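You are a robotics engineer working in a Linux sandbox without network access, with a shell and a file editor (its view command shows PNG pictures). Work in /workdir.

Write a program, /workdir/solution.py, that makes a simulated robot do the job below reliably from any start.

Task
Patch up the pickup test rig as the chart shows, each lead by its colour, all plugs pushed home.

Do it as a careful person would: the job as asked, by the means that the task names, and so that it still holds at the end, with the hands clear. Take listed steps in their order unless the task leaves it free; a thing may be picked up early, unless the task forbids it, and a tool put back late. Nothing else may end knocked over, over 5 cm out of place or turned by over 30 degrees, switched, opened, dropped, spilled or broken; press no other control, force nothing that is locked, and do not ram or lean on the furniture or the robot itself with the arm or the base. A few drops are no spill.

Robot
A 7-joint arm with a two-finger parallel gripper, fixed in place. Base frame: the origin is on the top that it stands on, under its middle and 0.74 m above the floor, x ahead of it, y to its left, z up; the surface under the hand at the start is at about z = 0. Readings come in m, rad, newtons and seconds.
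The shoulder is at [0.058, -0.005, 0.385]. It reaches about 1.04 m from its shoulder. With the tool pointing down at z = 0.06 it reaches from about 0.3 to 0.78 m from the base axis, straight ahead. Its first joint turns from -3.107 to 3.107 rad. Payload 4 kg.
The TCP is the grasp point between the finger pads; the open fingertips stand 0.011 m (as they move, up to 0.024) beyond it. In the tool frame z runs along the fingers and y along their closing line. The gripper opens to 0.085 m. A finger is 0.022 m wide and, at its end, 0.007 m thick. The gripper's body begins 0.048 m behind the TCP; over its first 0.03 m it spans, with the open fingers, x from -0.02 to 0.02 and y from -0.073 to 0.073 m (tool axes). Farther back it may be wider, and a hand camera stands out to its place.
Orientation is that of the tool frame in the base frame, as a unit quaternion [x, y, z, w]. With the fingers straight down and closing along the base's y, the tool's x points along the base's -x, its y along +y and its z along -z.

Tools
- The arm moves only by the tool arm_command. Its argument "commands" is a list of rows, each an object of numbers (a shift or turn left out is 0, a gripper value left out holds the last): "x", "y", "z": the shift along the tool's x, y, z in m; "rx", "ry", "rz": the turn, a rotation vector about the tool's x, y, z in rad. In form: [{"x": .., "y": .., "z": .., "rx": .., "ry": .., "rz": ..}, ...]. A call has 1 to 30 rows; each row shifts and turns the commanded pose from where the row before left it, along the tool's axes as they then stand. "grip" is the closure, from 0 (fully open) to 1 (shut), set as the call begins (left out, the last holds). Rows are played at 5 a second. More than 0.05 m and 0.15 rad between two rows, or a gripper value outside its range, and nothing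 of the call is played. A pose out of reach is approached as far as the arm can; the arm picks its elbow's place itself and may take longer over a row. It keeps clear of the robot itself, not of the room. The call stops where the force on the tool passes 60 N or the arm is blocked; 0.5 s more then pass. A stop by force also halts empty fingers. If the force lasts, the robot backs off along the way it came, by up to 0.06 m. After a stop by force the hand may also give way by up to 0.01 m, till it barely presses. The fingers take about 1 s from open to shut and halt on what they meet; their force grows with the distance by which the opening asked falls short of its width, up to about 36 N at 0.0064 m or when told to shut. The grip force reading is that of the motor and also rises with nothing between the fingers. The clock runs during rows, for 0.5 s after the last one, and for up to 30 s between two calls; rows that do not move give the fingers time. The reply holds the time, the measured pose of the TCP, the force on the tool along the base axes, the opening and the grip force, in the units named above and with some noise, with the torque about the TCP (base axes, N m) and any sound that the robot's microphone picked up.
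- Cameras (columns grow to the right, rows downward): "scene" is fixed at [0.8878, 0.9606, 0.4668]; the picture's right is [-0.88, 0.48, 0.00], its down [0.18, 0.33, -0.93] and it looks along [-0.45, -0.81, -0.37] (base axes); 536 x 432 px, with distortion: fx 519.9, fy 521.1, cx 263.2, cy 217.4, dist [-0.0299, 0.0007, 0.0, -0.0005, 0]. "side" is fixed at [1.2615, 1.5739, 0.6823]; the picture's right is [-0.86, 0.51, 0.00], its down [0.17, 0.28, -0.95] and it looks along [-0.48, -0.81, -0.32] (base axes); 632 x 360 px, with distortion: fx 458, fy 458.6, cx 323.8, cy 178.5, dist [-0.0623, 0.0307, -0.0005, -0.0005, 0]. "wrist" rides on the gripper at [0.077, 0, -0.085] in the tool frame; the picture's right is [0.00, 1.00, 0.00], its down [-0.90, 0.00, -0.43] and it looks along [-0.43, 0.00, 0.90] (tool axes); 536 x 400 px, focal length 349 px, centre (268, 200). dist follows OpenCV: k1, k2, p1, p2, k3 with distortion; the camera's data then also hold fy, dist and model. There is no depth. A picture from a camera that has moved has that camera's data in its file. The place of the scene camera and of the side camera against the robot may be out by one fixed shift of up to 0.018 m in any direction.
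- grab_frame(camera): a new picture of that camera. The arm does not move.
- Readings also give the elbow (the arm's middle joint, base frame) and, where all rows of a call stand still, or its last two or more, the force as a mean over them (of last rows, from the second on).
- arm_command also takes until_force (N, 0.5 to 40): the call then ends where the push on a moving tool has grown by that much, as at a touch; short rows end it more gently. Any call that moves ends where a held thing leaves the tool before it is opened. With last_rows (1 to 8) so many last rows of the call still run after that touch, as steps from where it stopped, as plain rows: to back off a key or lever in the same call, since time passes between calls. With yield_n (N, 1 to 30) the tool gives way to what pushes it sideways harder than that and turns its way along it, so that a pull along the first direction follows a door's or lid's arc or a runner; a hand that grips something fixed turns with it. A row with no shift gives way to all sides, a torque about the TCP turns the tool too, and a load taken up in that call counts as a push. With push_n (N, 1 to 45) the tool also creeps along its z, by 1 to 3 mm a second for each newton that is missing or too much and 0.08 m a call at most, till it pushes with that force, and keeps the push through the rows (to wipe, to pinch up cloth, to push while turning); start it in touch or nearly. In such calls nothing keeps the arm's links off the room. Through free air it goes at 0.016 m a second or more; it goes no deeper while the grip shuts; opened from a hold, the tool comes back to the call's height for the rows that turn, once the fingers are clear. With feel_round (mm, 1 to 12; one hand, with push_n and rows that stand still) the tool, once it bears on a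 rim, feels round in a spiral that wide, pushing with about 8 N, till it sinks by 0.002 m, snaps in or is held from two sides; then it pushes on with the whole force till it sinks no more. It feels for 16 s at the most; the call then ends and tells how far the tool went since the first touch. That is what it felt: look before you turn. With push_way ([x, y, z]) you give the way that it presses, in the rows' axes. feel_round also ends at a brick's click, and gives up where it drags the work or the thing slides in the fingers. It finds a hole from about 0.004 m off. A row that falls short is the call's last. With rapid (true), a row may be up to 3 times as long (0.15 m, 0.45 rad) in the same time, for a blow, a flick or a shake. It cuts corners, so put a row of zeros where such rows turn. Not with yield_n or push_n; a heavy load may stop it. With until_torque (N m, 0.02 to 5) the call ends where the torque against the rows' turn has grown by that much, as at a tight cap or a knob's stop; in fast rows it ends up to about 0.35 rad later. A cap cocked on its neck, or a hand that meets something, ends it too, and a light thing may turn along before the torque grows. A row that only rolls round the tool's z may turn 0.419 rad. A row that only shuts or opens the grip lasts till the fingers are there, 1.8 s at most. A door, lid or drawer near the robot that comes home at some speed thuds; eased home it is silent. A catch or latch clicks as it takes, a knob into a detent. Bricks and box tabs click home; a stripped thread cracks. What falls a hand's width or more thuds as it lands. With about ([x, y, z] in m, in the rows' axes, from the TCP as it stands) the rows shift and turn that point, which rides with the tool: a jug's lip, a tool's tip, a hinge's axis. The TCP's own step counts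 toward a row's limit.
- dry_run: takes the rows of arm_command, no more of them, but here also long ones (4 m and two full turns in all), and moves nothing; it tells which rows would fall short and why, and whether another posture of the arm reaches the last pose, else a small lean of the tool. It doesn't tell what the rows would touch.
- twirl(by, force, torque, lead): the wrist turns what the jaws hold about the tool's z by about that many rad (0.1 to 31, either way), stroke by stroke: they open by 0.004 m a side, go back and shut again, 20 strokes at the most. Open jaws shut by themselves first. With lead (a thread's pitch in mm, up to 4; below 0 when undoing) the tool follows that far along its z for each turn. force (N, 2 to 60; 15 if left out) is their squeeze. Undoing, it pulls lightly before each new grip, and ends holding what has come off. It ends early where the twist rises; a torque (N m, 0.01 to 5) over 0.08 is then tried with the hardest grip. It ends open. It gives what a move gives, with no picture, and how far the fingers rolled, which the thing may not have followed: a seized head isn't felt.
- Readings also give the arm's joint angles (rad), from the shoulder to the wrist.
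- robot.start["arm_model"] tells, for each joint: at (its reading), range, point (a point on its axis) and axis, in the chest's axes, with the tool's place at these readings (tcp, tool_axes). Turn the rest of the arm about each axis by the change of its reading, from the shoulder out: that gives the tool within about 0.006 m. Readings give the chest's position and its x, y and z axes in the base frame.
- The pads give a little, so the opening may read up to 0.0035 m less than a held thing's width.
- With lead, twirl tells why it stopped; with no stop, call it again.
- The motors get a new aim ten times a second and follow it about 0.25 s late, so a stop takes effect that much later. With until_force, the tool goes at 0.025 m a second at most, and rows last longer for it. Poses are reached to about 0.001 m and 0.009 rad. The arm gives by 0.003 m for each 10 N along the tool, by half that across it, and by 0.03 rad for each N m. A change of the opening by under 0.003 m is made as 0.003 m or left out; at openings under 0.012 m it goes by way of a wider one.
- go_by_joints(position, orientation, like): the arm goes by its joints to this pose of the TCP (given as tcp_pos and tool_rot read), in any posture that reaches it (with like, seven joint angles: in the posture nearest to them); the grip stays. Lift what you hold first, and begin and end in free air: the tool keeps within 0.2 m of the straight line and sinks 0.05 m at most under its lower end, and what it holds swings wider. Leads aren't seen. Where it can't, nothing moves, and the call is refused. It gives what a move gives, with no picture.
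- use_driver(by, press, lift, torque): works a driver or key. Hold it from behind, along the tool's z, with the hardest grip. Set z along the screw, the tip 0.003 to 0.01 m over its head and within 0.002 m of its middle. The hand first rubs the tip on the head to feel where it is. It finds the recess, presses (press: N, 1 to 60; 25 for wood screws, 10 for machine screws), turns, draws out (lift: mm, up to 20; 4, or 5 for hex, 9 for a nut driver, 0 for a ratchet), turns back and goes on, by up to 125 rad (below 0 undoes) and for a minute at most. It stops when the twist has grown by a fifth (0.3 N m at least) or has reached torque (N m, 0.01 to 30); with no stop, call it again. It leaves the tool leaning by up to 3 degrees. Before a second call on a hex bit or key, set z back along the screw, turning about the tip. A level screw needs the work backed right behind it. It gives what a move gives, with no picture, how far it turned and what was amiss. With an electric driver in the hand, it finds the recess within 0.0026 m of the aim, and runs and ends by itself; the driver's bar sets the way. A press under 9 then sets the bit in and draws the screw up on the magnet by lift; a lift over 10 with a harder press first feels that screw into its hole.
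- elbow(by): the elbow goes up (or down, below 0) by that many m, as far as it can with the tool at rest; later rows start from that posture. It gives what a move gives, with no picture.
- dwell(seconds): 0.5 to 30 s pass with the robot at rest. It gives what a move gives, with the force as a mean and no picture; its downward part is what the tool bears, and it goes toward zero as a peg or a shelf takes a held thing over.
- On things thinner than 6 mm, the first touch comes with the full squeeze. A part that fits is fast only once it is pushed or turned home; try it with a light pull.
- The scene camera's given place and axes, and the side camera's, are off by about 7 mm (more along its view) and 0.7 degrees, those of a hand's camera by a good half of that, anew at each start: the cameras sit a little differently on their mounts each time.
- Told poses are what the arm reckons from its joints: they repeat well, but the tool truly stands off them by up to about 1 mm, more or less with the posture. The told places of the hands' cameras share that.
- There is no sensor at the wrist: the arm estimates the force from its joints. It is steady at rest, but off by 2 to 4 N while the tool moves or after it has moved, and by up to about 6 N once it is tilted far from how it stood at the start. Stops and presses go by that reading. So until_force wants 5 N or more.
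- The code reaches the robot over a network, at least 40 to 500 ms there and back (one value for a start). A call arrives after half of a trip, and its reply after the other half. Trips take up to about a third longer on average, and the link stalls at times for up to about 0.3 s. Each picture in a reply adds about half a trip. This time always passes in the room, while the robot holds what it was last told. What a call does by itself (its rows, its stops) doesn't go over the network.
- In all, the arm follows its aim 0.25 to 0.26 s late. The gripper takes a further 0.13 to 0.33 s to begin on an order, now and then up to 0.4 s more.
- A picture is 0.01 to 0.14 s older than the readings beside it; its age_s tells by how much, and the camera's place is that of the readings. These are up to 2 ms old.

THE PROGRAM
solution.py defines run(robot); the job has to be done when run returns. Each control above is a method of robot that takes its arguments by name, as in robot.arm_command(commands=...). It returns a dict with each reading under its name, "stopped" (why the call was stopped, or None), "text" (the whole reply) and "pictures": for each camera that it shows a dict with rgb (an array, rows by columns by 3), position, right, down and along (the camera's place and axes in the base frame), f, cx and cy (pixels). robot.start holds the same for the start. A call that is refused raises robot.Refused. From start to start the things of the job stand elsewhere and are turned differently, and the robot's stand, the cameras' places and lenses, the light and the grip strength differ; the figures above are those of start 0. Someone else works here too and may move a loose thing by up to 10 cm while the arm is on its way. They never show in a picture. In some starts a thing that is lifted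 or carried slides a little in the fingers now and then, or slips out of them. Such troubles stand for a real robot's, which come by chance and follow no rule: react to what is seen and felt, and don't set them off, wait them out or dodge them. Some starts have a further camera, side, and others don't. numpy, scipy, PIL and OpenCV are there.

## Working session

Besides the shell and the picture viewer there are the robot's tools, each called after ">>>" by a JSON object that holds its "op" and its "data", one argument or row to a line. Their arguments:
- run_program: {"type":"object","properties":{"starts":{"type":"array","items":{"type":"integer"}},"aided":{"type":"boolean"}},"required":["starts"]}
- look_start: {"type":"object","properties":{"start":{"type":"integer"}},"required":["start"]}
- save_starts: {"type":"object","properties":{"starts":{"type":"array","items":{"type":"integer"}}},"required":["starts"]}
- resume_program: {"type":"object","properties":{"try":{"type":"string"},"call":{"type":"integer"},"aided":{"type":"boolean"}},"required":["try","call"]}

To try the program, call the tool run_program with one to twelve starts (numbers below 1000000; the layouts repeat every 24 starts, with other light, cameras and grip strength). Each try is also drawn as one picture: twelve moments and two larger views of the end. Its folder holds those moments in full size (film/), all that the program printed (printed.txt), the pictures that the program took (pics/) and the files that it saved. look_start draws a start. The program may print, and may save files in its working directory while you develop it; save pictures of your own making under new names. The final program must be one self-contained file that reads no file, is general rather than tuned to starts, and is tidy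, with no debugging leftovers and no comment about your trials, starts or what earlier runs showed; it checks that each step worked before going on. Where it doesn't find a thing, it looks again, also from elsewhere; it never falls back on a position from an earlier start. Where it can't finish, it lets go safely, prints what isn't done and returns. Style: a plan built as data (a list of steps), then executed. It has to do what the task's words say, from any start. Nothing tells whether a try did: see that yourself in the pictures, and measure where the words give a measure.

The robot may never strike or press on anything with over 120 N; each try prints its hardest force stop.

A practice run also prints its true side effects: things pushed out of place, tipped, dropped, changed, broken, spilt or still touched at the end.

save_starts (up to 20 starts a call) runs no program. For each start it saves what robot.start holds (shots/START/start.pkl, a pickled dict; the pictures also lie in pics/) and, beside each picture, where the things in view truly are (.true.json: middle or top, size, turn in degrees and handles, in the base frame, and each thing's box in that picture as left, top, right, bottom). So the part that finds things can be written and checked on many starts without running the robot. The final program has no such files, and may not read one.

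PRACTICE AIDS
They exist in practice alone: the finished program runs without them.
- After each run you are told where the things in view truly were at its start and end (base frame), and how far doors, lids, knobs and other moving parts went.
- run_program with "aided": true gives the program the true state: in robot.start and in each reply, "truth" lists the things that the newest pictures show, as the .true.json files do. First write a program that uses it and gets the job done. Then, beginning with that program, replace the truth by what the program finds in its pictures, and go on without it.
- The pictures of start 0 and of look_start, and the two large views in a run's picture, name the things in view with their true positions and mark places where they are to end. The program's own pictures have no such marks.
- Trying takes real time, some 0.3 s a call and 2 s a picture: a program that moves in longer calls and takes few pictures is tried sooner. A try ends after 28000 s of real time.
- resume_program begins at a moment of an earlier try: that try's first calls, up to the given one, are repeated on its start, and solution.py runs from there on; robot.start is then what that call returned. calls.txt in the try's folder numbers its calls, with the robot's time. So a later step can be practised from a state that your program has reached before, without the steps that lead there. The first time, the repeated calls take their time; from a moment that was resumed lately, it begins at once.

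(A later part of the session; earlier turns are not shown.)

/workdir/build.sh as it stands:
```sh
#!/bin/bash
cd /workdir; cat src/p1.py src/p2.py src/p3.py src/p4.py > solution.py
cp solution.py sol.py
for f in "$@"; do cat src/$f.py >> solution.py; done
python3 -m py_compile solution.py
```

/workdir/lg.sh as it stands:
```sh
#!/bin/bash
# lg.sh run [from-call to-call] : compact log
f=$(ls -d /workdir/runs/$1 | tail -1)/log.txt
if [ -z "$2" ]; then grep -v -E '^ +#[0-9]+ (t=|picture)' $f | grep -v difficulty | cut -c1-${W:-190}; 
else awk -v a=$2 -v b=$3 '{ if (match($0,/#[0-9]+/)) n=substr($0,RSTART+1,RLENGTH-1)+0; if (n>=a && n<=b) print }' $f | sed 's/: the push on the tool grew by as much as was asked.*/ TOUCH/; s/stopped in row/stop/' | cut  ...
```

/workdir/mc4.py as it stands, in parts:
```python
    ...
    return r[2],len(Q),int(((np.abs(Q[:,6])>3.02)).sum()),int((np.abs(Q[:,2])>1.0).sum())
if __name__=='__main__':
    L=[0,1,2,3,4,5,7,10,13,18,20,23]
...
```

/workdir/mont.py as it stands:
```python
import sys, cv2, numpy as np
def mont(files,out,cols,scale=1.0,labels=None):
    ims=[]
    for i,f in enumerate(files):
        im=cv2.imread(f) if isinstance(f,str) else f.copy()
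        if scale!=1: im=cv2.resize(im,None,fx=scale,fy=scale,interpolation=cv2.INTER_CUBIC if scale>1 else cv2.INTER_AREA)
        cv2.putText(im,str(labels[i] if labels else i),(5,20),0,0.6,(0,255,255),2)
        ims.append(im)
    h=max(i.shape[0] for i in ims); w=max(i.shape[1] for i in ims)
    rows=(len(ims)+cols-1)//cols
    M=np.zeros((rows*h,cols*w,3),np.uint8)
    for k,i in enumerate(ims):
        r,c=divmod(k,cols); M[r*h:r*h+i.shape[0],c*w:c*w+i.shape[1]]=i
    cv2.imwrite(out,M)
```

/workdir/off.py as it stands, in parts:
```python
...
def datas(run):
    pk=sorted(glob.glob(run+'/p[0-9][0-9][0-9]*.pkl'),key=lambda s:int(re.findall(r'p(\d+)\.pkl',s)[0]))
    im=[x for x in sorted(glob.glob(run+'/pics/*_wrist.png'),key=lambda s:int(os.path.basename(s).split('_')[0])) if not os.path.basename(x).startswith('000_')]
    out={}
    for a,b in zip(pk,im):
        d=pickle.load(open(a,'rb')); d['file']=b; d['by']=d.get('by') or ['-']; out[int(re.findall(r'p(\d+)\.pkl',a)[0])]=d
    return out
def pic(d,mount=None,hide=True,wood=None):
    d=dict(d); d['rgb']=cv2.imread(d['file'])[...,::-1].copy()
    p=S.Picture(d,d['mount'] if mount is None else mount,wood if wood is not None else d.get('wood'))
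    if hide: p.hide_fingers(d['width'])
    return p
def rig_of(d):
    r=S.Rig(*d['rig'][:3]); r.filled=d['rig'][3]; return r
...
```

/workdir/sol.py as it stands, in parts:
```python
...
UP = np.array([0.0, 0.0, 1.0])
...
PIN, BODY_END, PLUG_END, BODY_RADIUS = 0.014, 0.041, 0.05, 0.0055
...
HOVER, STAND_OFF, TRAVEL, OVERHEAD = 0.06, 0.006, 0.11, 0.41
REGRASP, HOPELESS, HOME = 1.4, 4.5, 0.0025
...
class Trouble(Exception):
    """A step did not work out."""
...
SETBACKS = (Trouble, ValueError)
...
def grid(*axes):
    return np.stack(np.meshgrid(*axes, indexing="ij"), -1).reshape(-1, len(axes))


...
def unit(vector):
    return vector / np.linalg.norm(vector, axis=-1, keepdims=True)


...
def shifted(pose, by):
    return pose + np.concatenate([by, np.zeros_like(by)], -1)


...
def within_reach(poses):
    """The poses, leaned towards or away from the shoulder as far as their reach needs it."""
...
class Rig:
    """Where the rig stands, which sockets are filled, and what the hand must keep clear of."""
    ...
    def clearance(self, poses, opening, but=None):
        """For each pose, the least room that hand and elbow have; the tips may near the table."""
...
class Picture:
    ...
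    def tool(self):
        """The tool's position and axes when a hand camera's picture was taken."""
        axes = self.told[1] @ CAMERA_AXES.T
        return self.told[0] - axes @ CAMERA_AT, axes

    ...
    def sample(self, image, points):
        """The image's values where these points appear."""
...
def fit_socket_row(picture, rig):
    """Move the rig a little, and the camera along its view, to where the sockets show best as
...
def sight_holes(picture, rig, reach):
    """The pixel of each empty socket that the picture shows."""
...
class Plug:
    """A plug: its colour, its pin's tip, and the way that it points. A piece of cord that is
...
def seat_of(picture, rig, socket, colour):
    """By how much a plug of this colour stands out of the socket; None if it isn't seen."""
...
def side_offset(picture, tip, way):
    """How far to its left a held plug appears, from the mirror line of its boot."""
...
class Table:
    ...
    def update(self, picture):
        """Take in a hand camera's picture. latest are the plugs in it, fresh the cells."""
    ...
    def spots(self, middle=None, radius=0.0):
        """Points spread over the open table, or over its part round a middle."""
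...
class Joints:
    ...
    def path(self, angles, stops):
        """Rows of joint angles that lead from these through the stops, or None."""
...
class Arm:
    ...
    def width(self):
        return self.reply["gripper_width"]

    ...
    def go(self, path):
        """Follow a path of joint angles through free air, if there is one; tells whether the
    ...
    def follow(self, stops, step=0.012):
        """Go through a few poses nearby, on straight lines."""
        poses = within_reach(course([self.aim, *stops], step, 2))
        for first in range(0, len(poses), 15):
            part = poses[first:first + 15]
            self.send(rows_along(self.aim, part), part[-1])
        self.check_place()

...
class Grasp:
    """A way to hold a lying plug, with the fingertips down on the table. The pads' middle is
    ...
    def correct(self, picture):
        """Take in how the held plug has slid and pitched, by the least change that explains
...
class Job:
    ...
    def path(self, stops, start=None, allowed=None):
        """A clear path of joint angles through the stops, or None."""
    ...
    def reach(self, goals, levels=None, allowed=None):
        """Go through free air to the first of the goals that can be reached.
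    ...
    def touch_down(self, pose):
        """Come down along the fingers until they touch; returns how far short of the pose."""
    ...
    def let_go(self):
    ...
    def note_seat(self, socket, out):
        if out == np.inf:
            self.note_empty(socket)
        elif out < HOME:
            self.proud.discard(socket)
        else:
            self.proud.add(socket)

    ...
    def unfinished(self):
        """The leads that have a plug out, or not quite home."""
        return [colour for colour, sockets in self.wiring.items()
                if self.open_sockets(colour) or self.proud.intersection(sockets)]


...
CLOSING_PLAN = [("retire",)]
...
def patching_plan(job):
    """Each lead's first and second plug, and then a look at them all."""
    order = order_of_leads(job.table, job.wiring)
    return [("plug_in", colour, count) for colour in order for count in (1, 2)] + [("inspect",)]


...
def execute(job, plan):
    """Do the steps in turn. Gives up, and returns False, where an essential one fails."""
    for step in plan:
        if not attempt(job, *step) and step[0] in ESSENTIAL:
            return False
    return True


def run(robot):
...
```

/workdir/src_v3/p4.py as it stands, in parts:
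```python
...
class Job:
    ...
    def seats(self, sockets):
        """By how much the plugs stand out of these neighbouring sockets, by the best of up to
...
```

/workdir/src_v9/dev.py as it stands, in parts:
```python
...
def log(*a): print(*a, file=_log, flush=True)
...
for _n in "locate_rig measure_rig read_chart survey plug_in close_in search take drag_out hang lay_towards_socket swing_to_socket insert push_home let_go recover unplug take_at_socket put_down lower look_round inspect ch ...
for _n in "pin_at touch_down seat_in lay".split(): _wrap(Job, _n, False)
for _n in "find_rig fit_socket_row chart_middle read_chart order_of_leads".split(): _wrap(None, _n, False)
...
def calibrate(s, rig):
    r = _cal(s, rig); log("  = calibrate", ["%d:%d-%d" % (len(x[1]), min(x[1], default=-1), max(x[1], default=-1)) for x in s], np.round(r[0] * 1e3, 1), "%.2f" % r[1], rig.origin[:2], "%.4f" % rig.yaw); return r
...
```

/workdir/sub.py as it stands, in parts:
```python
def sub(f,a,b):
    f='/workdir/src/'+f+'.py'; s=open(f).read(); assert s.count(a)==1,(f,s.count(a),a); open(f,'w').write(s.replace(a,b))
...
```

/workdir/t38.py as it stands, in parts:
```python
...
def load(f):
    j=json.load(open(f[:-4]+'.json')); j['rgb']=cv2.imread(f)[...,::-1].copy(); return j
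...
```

View /workdir/tmp/m.png

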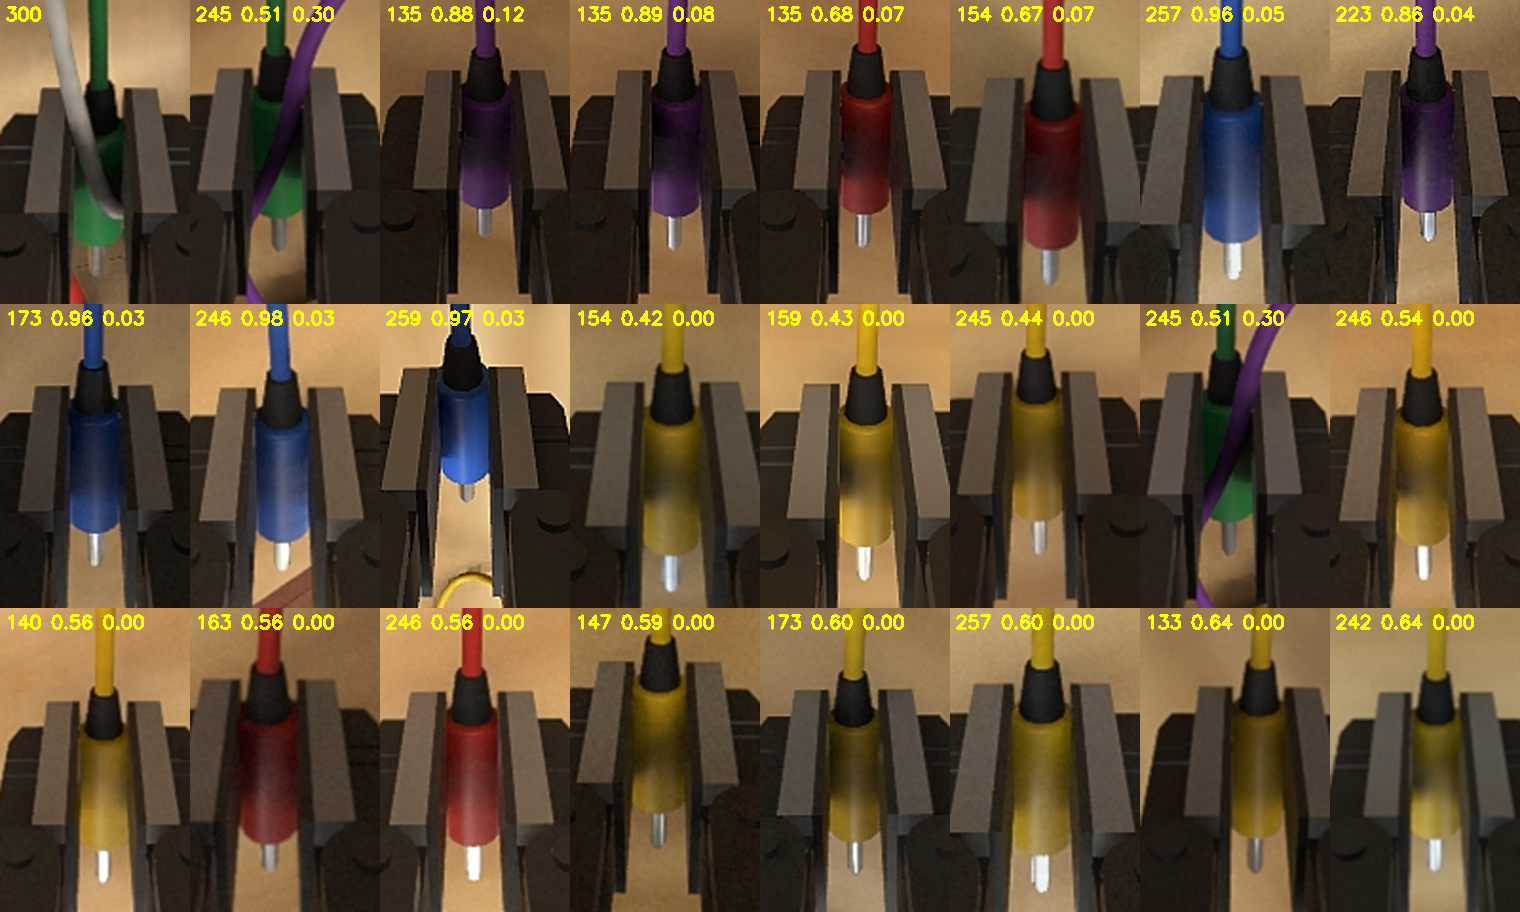

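```bash
cd /workdir && cat > caught.py <<'EOF'
from off import *
import json, sys
from multiprocessing import Pool
def edge(p,colour,tip,way):
    pos,ax=p.tool(); tip,way=pos+ax@tip,ax@way
    side=S.unit(np.cross(p.position-tip,way)); up=np.cross(way,side)
    b=S.grid(-np.linspace(S.PIN+0.003,S.BODY_END-0.004,14),np.linspace(-0.0035,0.0035,15))
    pts=tip+b[:,:1]*way+b[:,1:]*side+np.sqrt(S.BODY_RADIUS**2-b[:,1:]**2)*up
    t=p.sample(cv2.GaussianBlur(p.tones,(0,0),1.0),pts).reshape(14,15,3)
    e=np.linalg.norm(t[:,2:]-t[:,:-2],axis=-1).max(1)
    return np.percentile(e,[30,50,70])
def one(run):
    out=[]
    for k,d in datas(run).items():
        if d['by'][0]=='take' and d['held']:
            out.append((run[-12:],k,d['held'][0],edge(pic(d,hide=False),*d['held']),d['file']))
    return out
if __name__=='__main__':
    runs=sorted(glob.glob('/workdir/runs/02[25678]_start*'))+sorted(glob.glob('/workdir/runs/01[47]_start*'))
    R=sum(Pool(2).map(one,runs),[])
    f='runs/030_start300/pics/364_wrist.png'; d=json.load(open(f[:-3]+'json')); d.update(file=f,mount=np.zeros(6),width=0.011)
    print('300',edge(pic(d,hide=False),'green',np.array([-0.031,0,0.0185]),np.array([-1.,0,0])))
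    pickle.dump(R,open('tmp/caught.pkl','wb'))
    for c in S.HUES:
        e=np.array([r[3] for r in R if r[2]==c]); print(c,len(e),np.percentile(e[:,1],[50,90,98,100]).round(2))
    sel=sorted(R,key=lambda r:-r[3][1])[:24]
    for r in sel[:12]: print(r[:4])
    mont([cv2.imread(r[4])[200:360,218:318] for r in sel],'tmp/m.png',8,1.9,['%s %.2f'%(r[0][-3:],r[3][1]) for r in sel])
EOF
python3 caught.py
```

```text
300 [0.783  0.8423 1.004 ]
white 165 [0.16 0.31 0.54 0.58]
red 159 [0.32 0.5  0.59 0.66]
yellow 158 [0.34 0.57 0.73 0.8 ]
blue 166 [0.26 0.39 0.54 0.66]
green 165 [0.28 0.42 0.63 1.04]
purple 167 [0.26 0.45 0.65 0.79]
('028_start245', 359, 'green', array([1.0239, 1.0426, 1.1133]))
('022_start137', 47, 'yellow', array([0.7399, 0.8001, 0.8259]))
('028_start241', 350, 'purple', array([0.6372, 0.7854, 0.8541]))
('028_start241', 85, 'yellow', array([0.5825, 0.777 , 0.8762]))
('028_start269', 38, 'yellow', array([0.6708, 0.7414, 0.7788]))
('/017_start47', 77, 'yellow', array([0.6895, 0.735 , 0.7566]))
('/017_start47', 45, 'yellow', array([0.7207, 0.7325, 0.7401]))
('/017_start47', 265, 'purple', array([0.6016, 0.7151, 0.7395]))
('025_start162', 367, 'purple', array([0.6545, 0.7148, 0.7298]))
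('028_start245', 188, 'yellow', array([0.6561, 0.7106, 0.7216]))
('022_start133', 43, 'yellow', array([0.6111, 0.696 , 0.7595]))
('025_start162', 50, 'blue', array([0.6002, 0.6647, 0.6987]))
```

View /workdir/tmp/m.png

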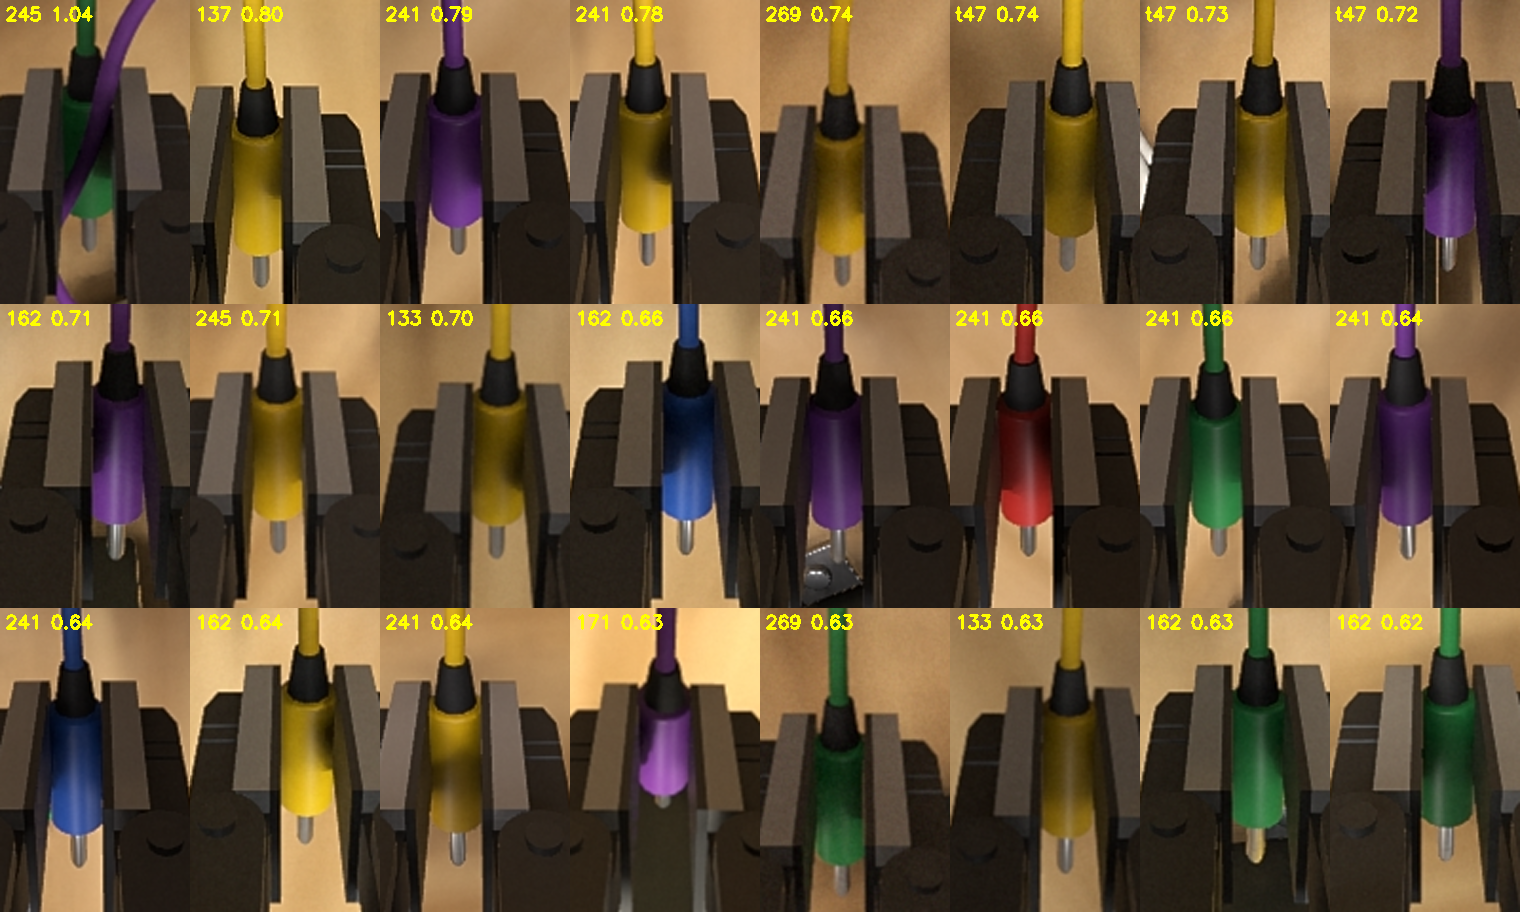

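```bash
cd /workdir && python3 - <<'EOF'
s=open('caught.py').read()
s=s.replace("""    pos,ax=p.tool(); tip,way=pos+ax@tip,ax@way
""","""    g=S.Grasp.__new__(S.Grasp); g.tip,g.way,g.plug=tip.copy(),way.copy(),S.Plug(colour,tip,way)
    try: g.correct(p)
    except S.Trouble: print('not seen')
    pos,ax=p.tool(); tip,way=pos+ax@g.tip,ax@g.way
""").replace("np.linspace(-0.0035,0.0035,15)","np.linspace(-0.003,0.003,13)").replace("reshape(14,15,3)","reshape(14,13,3)")
open('caught.py','w').write(s)
EOF
python3 caught.py; grep -n -A12 "> take" runs/026_start172/log.txt | grep -n -i -E "take|picture|! " | head -20
```

```text
300 [0.4168 0.747  0.8375]
white 165 [0.13 0.18 0.22 0.49]
red 159 [0.3  0.45 0.52 0.55]
yellow 158 [0.28 0.46 0.56 0.6 ]
blue 166 [0.22 0.33 0.41 0.42]
green 165 [0.26 0.35 0.42 1.05]
purple 167 [0.23 0.35 0.42 0.5 ]
('028_start245', 359, 'green', array([1.0298, 1.0478, 1.0826]))
('026_start172', 580, 'yellow', array([0.5813, 0.5967, 0.6113]))
('026_start172', 106, 'yellow', array([0.5766, 0.5874, 0.6198]))
('022_start134', 187, 'yellow', array([0.5464, 0.5735, 0.5891]))
('025_start148', 92, 'yellow', array([0.5519, 0.5628, 0.5714]))
('/014_start31', 494, 'red', array([0.5133, 0.5475, 0.5601]))
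('/017_start52', 84, 'yellow', array([0.5296, 0.5462, 0.5491]))
('027_start229', 80, 'yellow', array([0.5255, 0.5289, 0.5462]))
('025_start149', 236, 'red', array([0.3875, 0.5249, 0.5944]))
('028_start259', 73, 'yellow', array([0.5095, 0.5226, 0.5357]))
('/017_start42', 265, 'red', array([0.504 , 0.5216, 0.5296]))
('027_start220', 67, 'yellow', array([0.4875, 0.5194, 0.54  ]))
1:90: > take (G(yellow at [-0.2455, 0.1335, 0.0055] yaw -1.73 tilt 0.00 lean [ 0. -0.] op 0.026 hold 0.84 cost -0.03 tip [-0.034   0.      0.0185]))
7:96-    #78 picture ['take', 'plug_in']
15:136: > take (G(yellow at [-0.3016, 0.1555, 0.0055] yaw 1.61 tilt 0.00 lean [ 0. -0.] op 0.026 hold 0.70 cost 0.25 tip [-0.037   0.      0.0185]))
21:142-    #106 picture ['take', 'plug_in']
29:173: > take (G(blue at [0.2925, 0.1259, 0.0055] yaw 1.54 tilt 0.00 lean [ 0. -0.] op 0.026 hold 0.84 cost 0.10 tip [-0.034   0.      0.0185]))
35:179-    #129 picture ['take', 'plug_in']
43:220: > take (G(blue at [0.3156, 0.2144, 0.0055] yaw -1.90 tilt 0.00 lean [ 0. -0.] op 0.026 hold 0.70 cost 0.31 tip [-0.037   0.      0.0185]))
49:226-    #158 picture ['take', 'plug_in']
57:257: > take (G(white at [-0.1633, 0.1504, 0.0055] yaw -1.09 tilt -0.00 lean [-0.04  0.07] op 0.026 hold 0.77 cost 1.15 tip [-0.031   0.      0.0201]))
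63:263-    #181 picture ['take', 'plug_in']
71:303: > take (G(white at [-0.305, 0.302, 0.0055] yaw 2.71 tilt 0.00 lean [ 0. -0.] op 0.026 hold 0.84 cost -0.03 tip [-0.034   0.      0.0185]))
77:309-    #209 picture ['take', 'plug_in']
85:340: > take (G(red at [0.1683, 0.0734, 0.0055] yaw 1.69 tilt 0.00 lean [ 0. -0.] op 0.026 hold 0.84 cost 0.82 tip [-0.034   0.      0.0185]))
91:346-    #232 picture ['take', 'plug_in']
99:491: > take (G(red at [0.0051, 0.1295, 0.0055] yaw -0.83 tilt -0.44 lean [0.32 0.3 ] op 0.026 hold 0.38 cost 1.48 tip [-0.0253  0.      0.0112]) INDIRECT)
109:501- ! put_down the arm was stopped: the force on the tool passed its limit at 68 N (the readings are from after the stop); the commanded pose is now the measured one
110:502-! plug_in the arm was stopped: the force on the tool passed its limit at 68 N (the readings are from after the stop); the commanded pose is now the measured one
113:520: > take (G(red at [-0.0898, 0.1479, 0.0055] yaw -1.26 tilt 0.17 lean [-0.21  0.1 ] op 0.026 hold 0.15 cost 2.79 tip [-0.0276  0.      0.0282]) INDIRECT)
127:543: > take (G(red at [-0.3016, 0.1987, 0.0055] yaw 2.48 tilt 0.00 lean [ 0. -0.] op 0.026 hold 0.84 cost 0.10 tip [-0.034   0.      0.0185]))
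133:549-    #392 picture ['take', 'plug_in']
```

View /workdir/tmp/m.png

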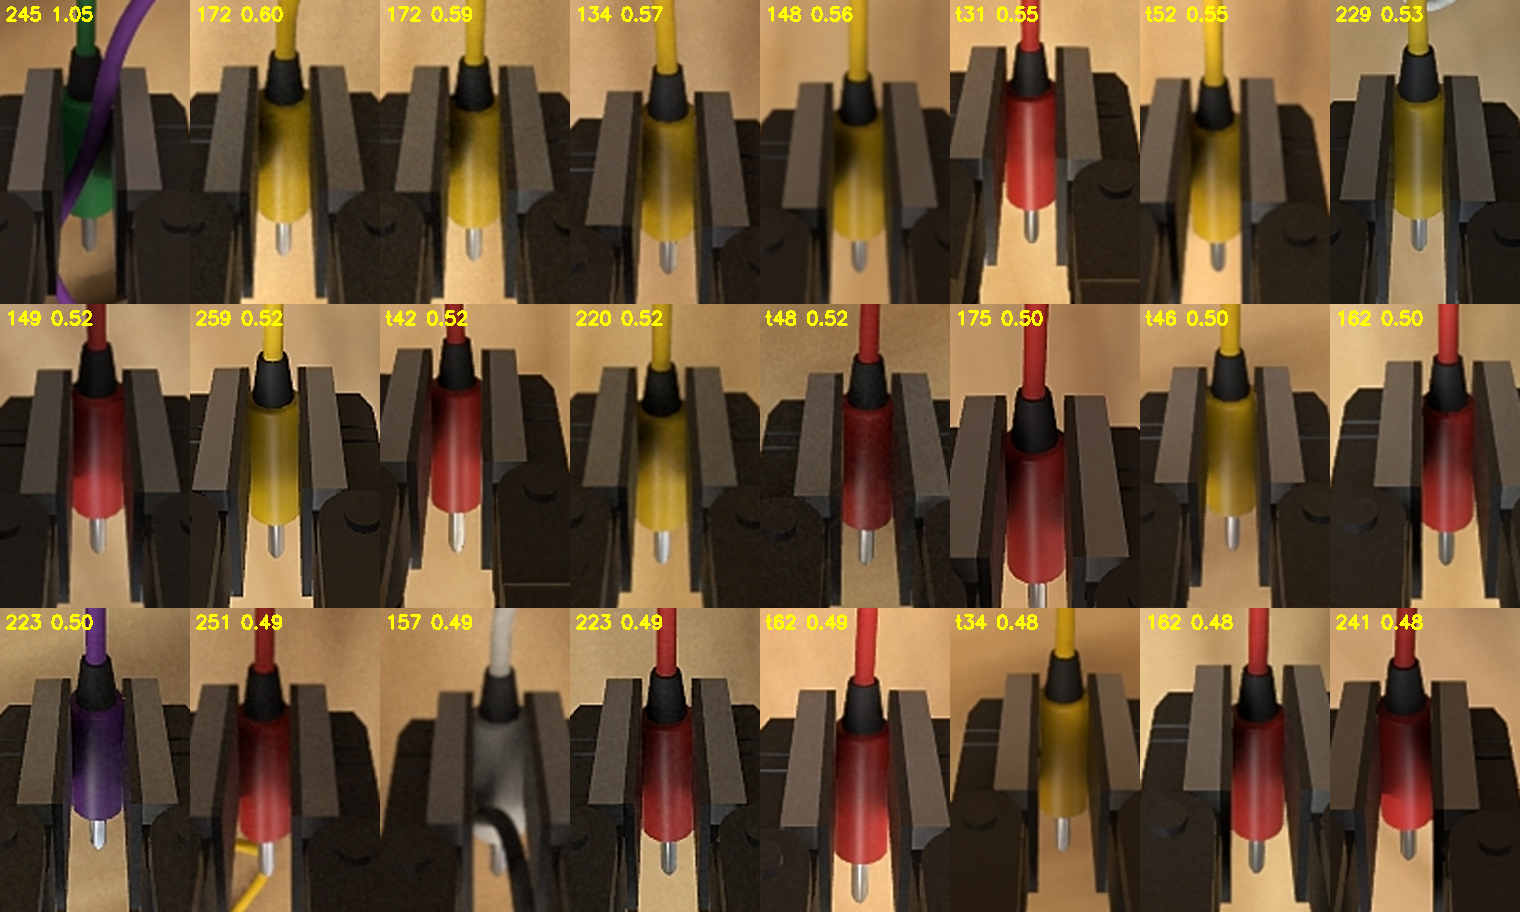

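```bash
cd /workdir && cat sub.py && python3 - <<'EOF'
from sub import sub
sub('p1','''REGRASP, HOPELESS, HOME = 1.4, 4.5, 0.0025
''','''REGRASP, HOPELESS = 1.4, 4.5
HOME, UNEVEN = 0.0025, 0.001
''')
sub('p2','''class Table:
''','''def is_crossed(picture, tip, way):
    """Does something run over a held plug's body? Shadows on it have only soft edges."""
    side = unit(np.cross(picture.position - tip, way))
    back, aside = grid(np.linspace(PIN + 0.003, BODY_END - 0.004, 14),
                       np.linspace(-0.003, 0.003, 13)).T
    body = np.c_[-back, aside, np.sqrt(BODY_RADIUS ** 2 - aside ** 2)]
    points = tip + body @ np.array([way, side, np.cross(way, side)])
    tones = picture.sample(cv2.GaussianBlur(picture.tones, (0, 0), 1), points.reshape(14, 13, 3))
    edges = np.linalg.norm(tones[:, 2:] - tones[:, :-2], axis=-1).max(1)
    return np.percentile(edges, 70) > 0.66


class Table:
''')
sub('p2','''    def of_colour(self, colour):
''','''    def has_company(self, plug):
        """Was a part of another lead seen next to the plug?"""
        cells = self.cells[np.linalg.norm(self.points - plug.middle, axis=-1) < 0.03]
        return np.sum((cells > self.OTHER) & (cells != self.CODES[plug.colour])) > 30

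    def of_colour(self, colour):
''')
sub('p3','''    def correct(self, picture):
''','''    def line_in(self, picture):
        """The held plug's tip and way in the base frame when the picture was taken."""
        position, axes = picture.tool()
        return position + axes @ self.tip, axes @ self.way

    def correct(self, picture):
''')
sub('p3','''        position, axes = picture.tool()
        tip, way = position + axes @ self.tip, axes @ self.way
        shifts''','''        tip, way = self.line_in(picture)
        shifts''')
sub('p3','''side_offset(picture, tip, way) @ axes[:, 1]''','''side_offset(picture, tip, way) @ picture.tool()[1][:, 1]''')
sub('p4','''                    if arm.go(self.path(stops, allowed=allowed)):
                        return index
        return None
''','''                    if arm.go(self.path(stops, allowed=allowed)):
                        return index
        boxed_in = self.path(self.way_up()[-1:]) is None
        return self.reach(goals, levels, allowed) if boxed_in and self.rise(allowed) else None

    def way_up(self):
        return within_reach(np.linspace(self.arm.aim, shifted(self.arm.aim, HOVER * UP), 7))

    def rise(self, allowed=None):
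        """Take a low hand up on a straight line, which needs less room than a move by the
        joints. Tells whether that was possible."""
        arm, line = self.arm, self.way_up()
        clear = self.rig.clearance(line, max(arm.opening, arm.width()))
        possible = (arm.aim[2] < 0.3 and clear.min() > min(0.015, clear[0] - 0.002)
                    and (allowed is None or allowed(line)))
        if possible:
            arm.follow(line[-1:])
        return possible
''')
sub('p4','''        if grasp.direct:
            grasp.correct(self.picture())
        self.failures.clear()
''','''        if grasp.direct:
            picture = self.picture()
            grasp.correct(picture)
            if self.table.has_company(grasp.plug) and is_crossed(picture, *grasp.line_in(picture)):
                self.touch_down(grasp.pose)
                self.let_go()
                raise Trouble("another lead's cord came up with the plug")
        self.failures.clear()
''')
sub('p4','''        those that stand out."""
''','''        those that stand out. Against its neighbours a plug is measured more finely than alone."""
''')
sub('p4','''        for socket, out in seats.items():
            self.note_seat(socket, out)
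''','''        seated = [out for out in seats.values() if out < HOME]
        for socket, out in seats.items():
            self.note_seat(socket, out)
            if len(seated) > 2 and np.median(seated) + UNEVEN < out < HOME:
                self.proud.add(socket)
''')
sub('p4','''        with contextlib.suppress(*SETBACKS):
            self.let_go()

''','''        with contextlib.suppress(*SETBACKS):
            self.let_go()
            if self.rig is not None:
                self.rise()

''')
EOF
./build.sh && awk 'length>100' sol.py; diff <(cat src_v9/p?.py) sol.py | grep -c '^[<>]'; cat mkres.py; cat src/xr.py | head -30
```

```text
def sub(f,a,b):
    f='/workdir/src/'+f+'.py'; s=open(f).read(); assert s.count(a)==1,(f,s.count(a),a); open(f,'w').write(s.replace(a,b))
def cut(f,a,b,new):
    f='/workdir/src/'+f+'.py'; s=open(f).read(); i=s.index(a); j=s.index(b,i) if b else len(s); open(f,'w').write(s[:i]+new+s[j:])
61
# mkres.py RUN CALL 'plan' [proud] -> src/xr.py : harness that restores the job's state and runs a plan
from off import *
import sys
tag,call,plan=sys.argv[1],int(sys.argv[2]),sys.argv[3]
D=datas(rundir(tag)); d=D[max(k for k in D if k<=call)]
st=pickle.load(open('/workdir/shots/1/start.pkl','rb'))
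tl=lambda x: {k:tl(v) for k,v in x.items()} if isinstance(x,dict) else np.asarray(x).tolist()
n=int(re.findall(r'start(\d+)',tag)[0])
st=pickle.load(open('/workdir/shots/%d/start.pkl'%(n%24),'rb'))
open('src/xr.py','w').write(f'''
def run(robot):
    print(list(robot.start))
    st=dict(robot.start)
    for k,v in {({k:tl(st[k]) for k in ('arm_model','chest axes','chest position')})!r}.items(): st.setdefault(k,v)
    class R:
        start=st; Refused=robot.Refused
        def __getattr__(s,n): return getattr(robot,n)
    j=Job(R()); j.arm.opening={d['width']!r}
    j.rig=Rig(*{tl(d['rig'][:3])}); j.rig.filled={ {int(k):v for k,v in d['rig'][3].items()} }; j.mount=np.array({tl(d['mount'])}); j.wood=np.array({tl(d['wood'])}); j.table=Table(j.rig)
    j.wiring={{'white':[0,2],'red':[1,4],'yellow':[3,8],'blue':[5,9],'green':[6,10],'purple':[7,11]}}
    j.proud=set({sys.argv[4] if len(sys.argv)>4 else ''})
    execute(j,{plan}); print(j.unfinished()); log("END real %.0f" % (_time.time() - _T0))
''')

def run(robot):
    print(list(robot.start))
    st=dict(robot.start)
    for k,v in {'arm_model': {'at': [0.30404, 0.62902, 0.858, 1.57882, -0.50492, 1.1685, -2.48029], 'range': [[-3.05433, 3.05433], [-2.19911, 2.19911], [-3.05433, 3.05433], [0.03491, 2.53073], [-3.05433, 3.05433], [-2.04204, 2.04204], [-3.05433, 3.05433]], 'point': [[0.06, 0.0, -0.1283], [0.0616, -0.0051, 0.0], [0.1816, 0.0259, 0.1701], [0.3022, 0.0681, 0.3374], [0.4561, -0.0445, 0.253], [0.5332, -0.1042, 0.2116], [0.5333, -0.1041, 0.0441]], 'axis': [[0.0, 0.0, 1.0], [-0.2994, 0.9541, 0.0], [-0.5614, -0.1762, -0.8086], [0.3878, 0.8071, -0.4452], [-0.7265, 0.5649, 0.3913], [0.6139, 0.7894, 0.0], [-0.0002, 0.0001, 1.0]], 'slides': [False, False, False, False, False, False, False], 'tcp': [0.5333, -0.1041, -0.0979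], 'tool_axes': [[-1.0, -0.0004, -0.0002], [-0.0004, 1.0, -0.0001], [0.0002, -0.0001, -1.0]]}, 'chest axes': [[1.0, 0.0004, 0.0], [-0.0004, 1.0, 0.0], [0.0, 0.0, 1.0]], 'chest position': [-0.0001, -0.0, 0.3847]}.items(): st.setdefault(k,v)
    class R:
        start=st; Refused=robot.Refused
        def __getattr__(s,n): return getattr(robot,n)
    j=Job(R()); j.arm.opening=0.0195
    j.rig=Rig(*[0.34512814338636477, -0.11502009493386212, 0.0032824369779243935]); j.rig.filled={9: 'blue', 5: 'blue', 8: 'yellow', 3: 'yellow', 1: 'red', 4: 'red', 10: 'green', 6: 'green'}; j.mount=np.array([0.003109191042495694, 0.0034186306742265823, -0.003839474138508701, -0.008625409398785037, 0.0008769918506639025, -0.008903445010590854]); j.wood=np.array([4.828902721405029, 0.2435564398765564, 0.39293256402015686]); j.table=Table(j.rig)
    j.wiring={'white':[0,2],'red':[1,4],'yellow':[3,8],'blue':[5,9],'green':[6,10],'purple':[7,11]}
    j.proud=set([6])
    execute(j,[("plug_in","green",2),("survey",),("plug_in","white",1),("plug_in","white",2)]); print(j.unfinished()); log("END real %.0f" % (_time.time() - _T0))
```

```bash
cd /workdir && cat > t300.py <<'EOF'
from off import *
import json
def P(k,width,mount=None,wood=None,hide=True,run='030_start300'):
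    f=f'runs/{run}/pics/{k:03d}_wrist.png'; d=json.load(open(f[:-3]+'json')); d.update(file=f,mount=np.zeros(6) if mount is None else mount,width=width)
    return pic(d,hide=hide,wood=wood)
w=P(7,0.085).wood
rig=S.Rig(0.435,0.1015,-np.pi/2); sight=[]; mount=np.zeros(6)
for k in (10,14,19,23):
    p=P(k,0.085,mount,w)
    if not sight: S.fit_socket_row(p,rig)
    sight.append((p,S.sight_holes(p,rig,0.005))); mount,mis=S.calibrate(sight,rig)
print(rig.origin,rig.yaw,mount,mis)
C='white red white yellow red blue green purple yellow blue green purple'.split()
for k in (214,478,480,517):
    p=P(k,0.02,mount,w); print(k,[None if (o:=S.seat_of(p,rig,s,C[s])) is None else round(o*1e3,2) for s in range(4)])
rig.filled={s:C[s] for s in range(12) if C[s]!='green'}
t=S.Table(rig); t.update(P(359,0.026,mount,w)); print([(g.colour,g.middle.round(3),g.covered,t.has_company(g)) for g in t.plugs])
p=P(364,0.011,mount,w,False)
for back in (0.028,0.031,0.034,0.037):
    g=S.Grasp.__new__(S.Grasp); g.tip,g.way=np.array([-back,0,0.0185]),np.array([-1.,0,0]); g.plug=S.Plug('green',g.tip,g.way)
    g.correct(p); print(back,g.tip,S.is_crossed(p,*g.line_in(p)))
n=0;hits=[]
for run in sorted(glob.glob('/workdir/runs/02[25678]_start*')):
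    D=datas(run); ks=list(D)
    for i,k in enumerate(ks):
        d=D[k]
        if d['by'][0]=='take' and d['held']:
            c,tip,way=d['held']; g=S.Grasp.__new__(S.Grasp); g.tip,g.way,g.plug=tip.copy(),way.copy(),S.Plug(c,tip,way)
            p=pic(d,hide=False); g.correct(p); n+=1
            if S.is_crossed(p,*g.line_in(p)):
                h=D[ks[i-1]]; t=S.Table(rig_of(h)); t.update(pic(h)); tip,way=g.line_in(p)
                hits.append((run[-12:],k,c,t.has_company(S.Plug(c,tip*[1,1,0]+[0,0,0.0055],way))))
print(n,hits)
EOF
python3 t300.py
python3 - <<'EOF'
import pickle, numpy as np
st=pickle.load(open('/workdir/shots/23/start.pkl','rb'))
tl=lambda x: {k:tl(v) for k,v in x.items()} if isinstance(x,dict) else np.asarray(x).tolist()
open('/workdir/src/xr.py','w').write(f'''
def run(robot):
    st=dict(robot.start)
    for k,v in {({k:tl(st[k]) for k in ('arm_model','chest axes','chest position')})!r}.items(): st.setdefault(k,v)
    class R:
        start=st; Refused=robot.Refused
        def __getattr__(s,n): return getattr(robot,n)
    j=Job(R()); j.arm.opening=0.02
    j.rig=Rig(0.2349,-0.2568,5.4983); j.rig.filled={{0:'white'}}; j.mount=np.array([2.1,0.9,-1.3,-3.1,2.9,-7.1])*1e-3; j.table=Table(j.rig)
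    j.arm.joints.wall_distance=j.rig.wall_distance; j.spots['white']=np.array([0.28,0.023,0])
    j.wiring={{'white':[0,2],'red':[1,4],'yellow':[3,8],'blue':[5,9],'green':[6,10],'purple':[7,11]}}
    execute(j,[("survey",),("plug_in","white",2)]); execute(j,patching_plan(j)+CLOSING_PLAN); print(j.unfinished()); log("END real %.0f" % (_time.time() - _T0))
''')
EOF
sed -i 's/"pin_at touch_down seat_in lay"/"pin_at touch_down seat_in lay rise"/' src/dev.py; ./build.sh dev xr
```

```text
[0.4361 0.104  0.    ] -1.5776738812088573 [ 0.0006 -0.0032 -0.005  -0.0007 -0.0002  0.0025] 0.3455331932314892
214 [np.float64(0.4), None, np.float64(0.4), np.float64(1.1)]
478 [None, np.float64(0.7), np.float64(1.6), np.float64(0.9)]
480 [None, np.float64(0.9), np.float64(2.0), np.float64(1.4)]
517 [np.float64(0.4), np.float64(1.0), np.float64(2.1), np.float64(1.2)]
[('green', array([0.625, 0.166, 0.006]), np.False_, np.True_)]
0.028 [-0.0355  0.0015  0.0177] True
0.031 [-0.0359  0.0015  0.018 ] True
0.034 [-0.0362  0.0015  0.0183] True
0.037 [-0.0366  0.0016  0.0187] True
738 [('025_start157', 193, 'white', np.False_), ('028_start245', 359, 'green', np.True_)]
```

>>> {"op": "resume_program", "data": {
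  "try": "030_start311",
  "call": 61
}}

```text
start 311: the program ran to its end; ended at 1179 s after 442 calls; force stops 0; side effects: none; picture: runs/033_start311/film.png
truly, at the start (base frame, m): white patch lead middle [0.313, -0.048, 0.002]; white plug middle [0.272, -0.093, 0.006], turned 114.0 degrees; white plug middle [0.283, -0.131, 0.006], turned -87.0 degrees; red patch lead middle [0.0, -0.357, 0.003]; red plug middle [0.047, -0.273, 0.006], turned -120.0 degrees; yellow patch lead middle [0.381, 0.069, 0.003]; yellow plug middle [0.331, -0.015, 0.006], turned 165.0 degrees; yellow plug middle [0.369, -0.028, 0.006], turned -113.0 degrees; blue patch lead middle [-0.025, -0.416, 0.004]; blue plug middle [0.045, -0.349, 0.006], turned -53.0 degrees; blue plug middle [0.067, -0.382, 0.005], turned -59.0 degrees; green patch lead middle [0.531, 0.046, 0.003]; green plug middle [0.456, -0.014, 0.006], turned 164.0 degrees; green plug middle [0.487, -0.04, 0.006], turned -166.0 degrees; purple patch lead middle [-0.05, -0.52, 0.003]; purple plug middle [0.0, -0.438, 0.006], turned -58.0 degrees
truly, at the end (base frame, m): white patch lead middle [0.283, -0.107, 0.021]; white plug middle [0.366, -0.107, 0.042], turned -128.0 degrees; white plug middle [0.315, -0.158, 0.042], turned -136.0 degrees; red patch lead middle [0.298, -0.143, 0.058]; red plug middle [0.341, -0.133, 0.042], turned -138.0 degrees; red plug middle [0.264, -0.209, 0.042], turned -135.0 degrees; yellow patch lead middle [0.17, -0.191, 0.022]; yellow plug middle [0.163, -0.311, 0.042], turned 44.0 degrees; yellow plug middle [0.29, -0.184, 0.042], turned -135.0 degrees; blue patch lead middle [0.151, -0.226, 0.021]; blue plug middle [0.137, -0.336, 0.042],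 turned -137.0 degrees; blue plug middle [0.239, -0.235, 0.042], turned -137.0 degrees; green patch lead middle [0.103, -0.252, 0.02]; green plug middle [0.112, -0.362, 0.042], turned -133.0 degrees; green plug middle [0.214, -0.26, 0.042], turned -136.0 degrees; purple patch lead middle [0.097, -0.276, 0.02]
plug_in white 2 - no clear way leads there
[]
```

```bash
cd /workdir && grep -n -E "rise|^ *!" runs/033_start311/log.txt | cut -c1-150 | head -20; W=170 ./lg.sh '033*' 0 6 | head -20; python3 - <<'EOF'
import glob,re,numpy as np
rows=[]
for f in sorted(glob.glob('runs/02[2-8]_*/log.txt')):
    t=open(f).read()
    if '> inspect' not in t: continue
    t=t[t.rindex('> inspect'):]
    v={}
    for m in re.finditer(r'= seat_in \(_, (\d+)\) (\S+)',t):
        if m[2] not in('None','inf'): v.setdefault(int(m[1]),float(m[2]))
    if len(v)==12: rows.append((f[5:17],[v[k]*1e3 for k in range(12)]))
A=np.array([r[1] for r in rows]); np.set_printoptions(precision=2,suppress=True,linewidth=200)
A[:,[0,2]]+=0.5
B=A-np.repeat(np.median(A.reshape(-1,3,4),2),4,1)
print('mean',B.mean(0),'\nmax',B.max(0), 'abs max', np.sort(A.max(1))[-5:])
print([(th,int((B.max(1)>th).sum())) for th in (0.6,0.7,0.8,0.9,1.0)],len(B))
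EOF
```

```text
3: = rise (None) True
34: ! swing_to_socket no clear way leads there
35:! plug_in no clear way leads there
> survey ()
    #1 t=152 n=7 adz=[-0.1987, 0.0258, 0.1811] F=[-0.6, 1.1, -0.8] w=0.0196 q=[0.3, 0.5, 0.8, 2.3, 2.4, -0.5, 0.3]  
 = rise (None) True
    #2 t=162 n=0 adz=[-0.2502, 0.2032, 0.3851] F=[0.3, 1.2, 0.0] w=0.0196 q=[0.3, -0.2, 0.0, 2.1, 0.0, 1.2, 2.1]  
    #3 picture ['scan', 'survey']
    #4 t=166 n=0 adz=[-0.0739, 0.0118, 0.3982] F=[0.7, -0.3, -0.3] w=0.0196 q=[-0.5, -0.0, 0.1, 1.9, 0.1, 1.2, 1.9]  
    #5 t=169 n=0 adz=[0.239, 0.0763, 0.4059] F=[2.7, 0.5, 0.1] w=0.0196 q=[-1.4, 0.1, 0.2, 1.8, 0.2, 1.2, 1.8]  
    #6 picture ['scan', 'survey']
mean [-0.02 -0.02 -0.03  0.12  0.09  0.03 -0.06  0.01  0.22  0.09 -0.07 -0.04] 
max [0.4  1.5  0.25 0.65 0.65 0.3  0.15 0.85 1.3  5.55 0.1  1.6 ] abs max [1.7 1.9 2.1 2.3 5.7]
[(0.6, 6), (0.7, 4), (0.8, 4), (0.9, 4), (1.0, 4)] 58
```

```bash
cd /workdir && python3 - <<'EOF'
from sub import sub
sub('p1','HOME, UNEVEN = 0.0025, 0.001\n','HOME, UNEVEN = 0.0025, 0.0008\n')
sub('p2','''    return outs[best] - shift if shares[0, best] > 0.4 and sharpness > 0.1 else None
''','''    # A white body's end is told by brightness rather than hue, which shows it farther in.
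    out = outs[best] - shift + 0.0005 * (colour == "white")
    return out if shares[0, best] > 0.4 and sharpness > 0.1 else None
''')
EOF
./build.sh && python3 - <<'EOF'
s=open('/workdir/t300.py').read()
exec(s[:s.index("rig.filled=")])
EOF
printf '\nUNEVEN = -0.003\n' > src/x7.py && ./build.sh dev x7
```

```text
[0.4361 0.104  0.    ] -1.5776738812088573 [ 0.0006 -0.0032 -0.005  -0.0007 -0.0002  0.0025] 0.3455331932314892
214 [np.float64(0.9), None, np.float64(0.9), np.float64(1.1)]
478 [None, np.float64(0.7), np.float64(2.1), np.float64(0.9)]
480 [None, np.float64(0.9), np.float64(2.5), np.float64(1.4)]
517 [np.float64(0.9), np.float64(1.0), np.float64(2.6), np.float64(1.2)]
```

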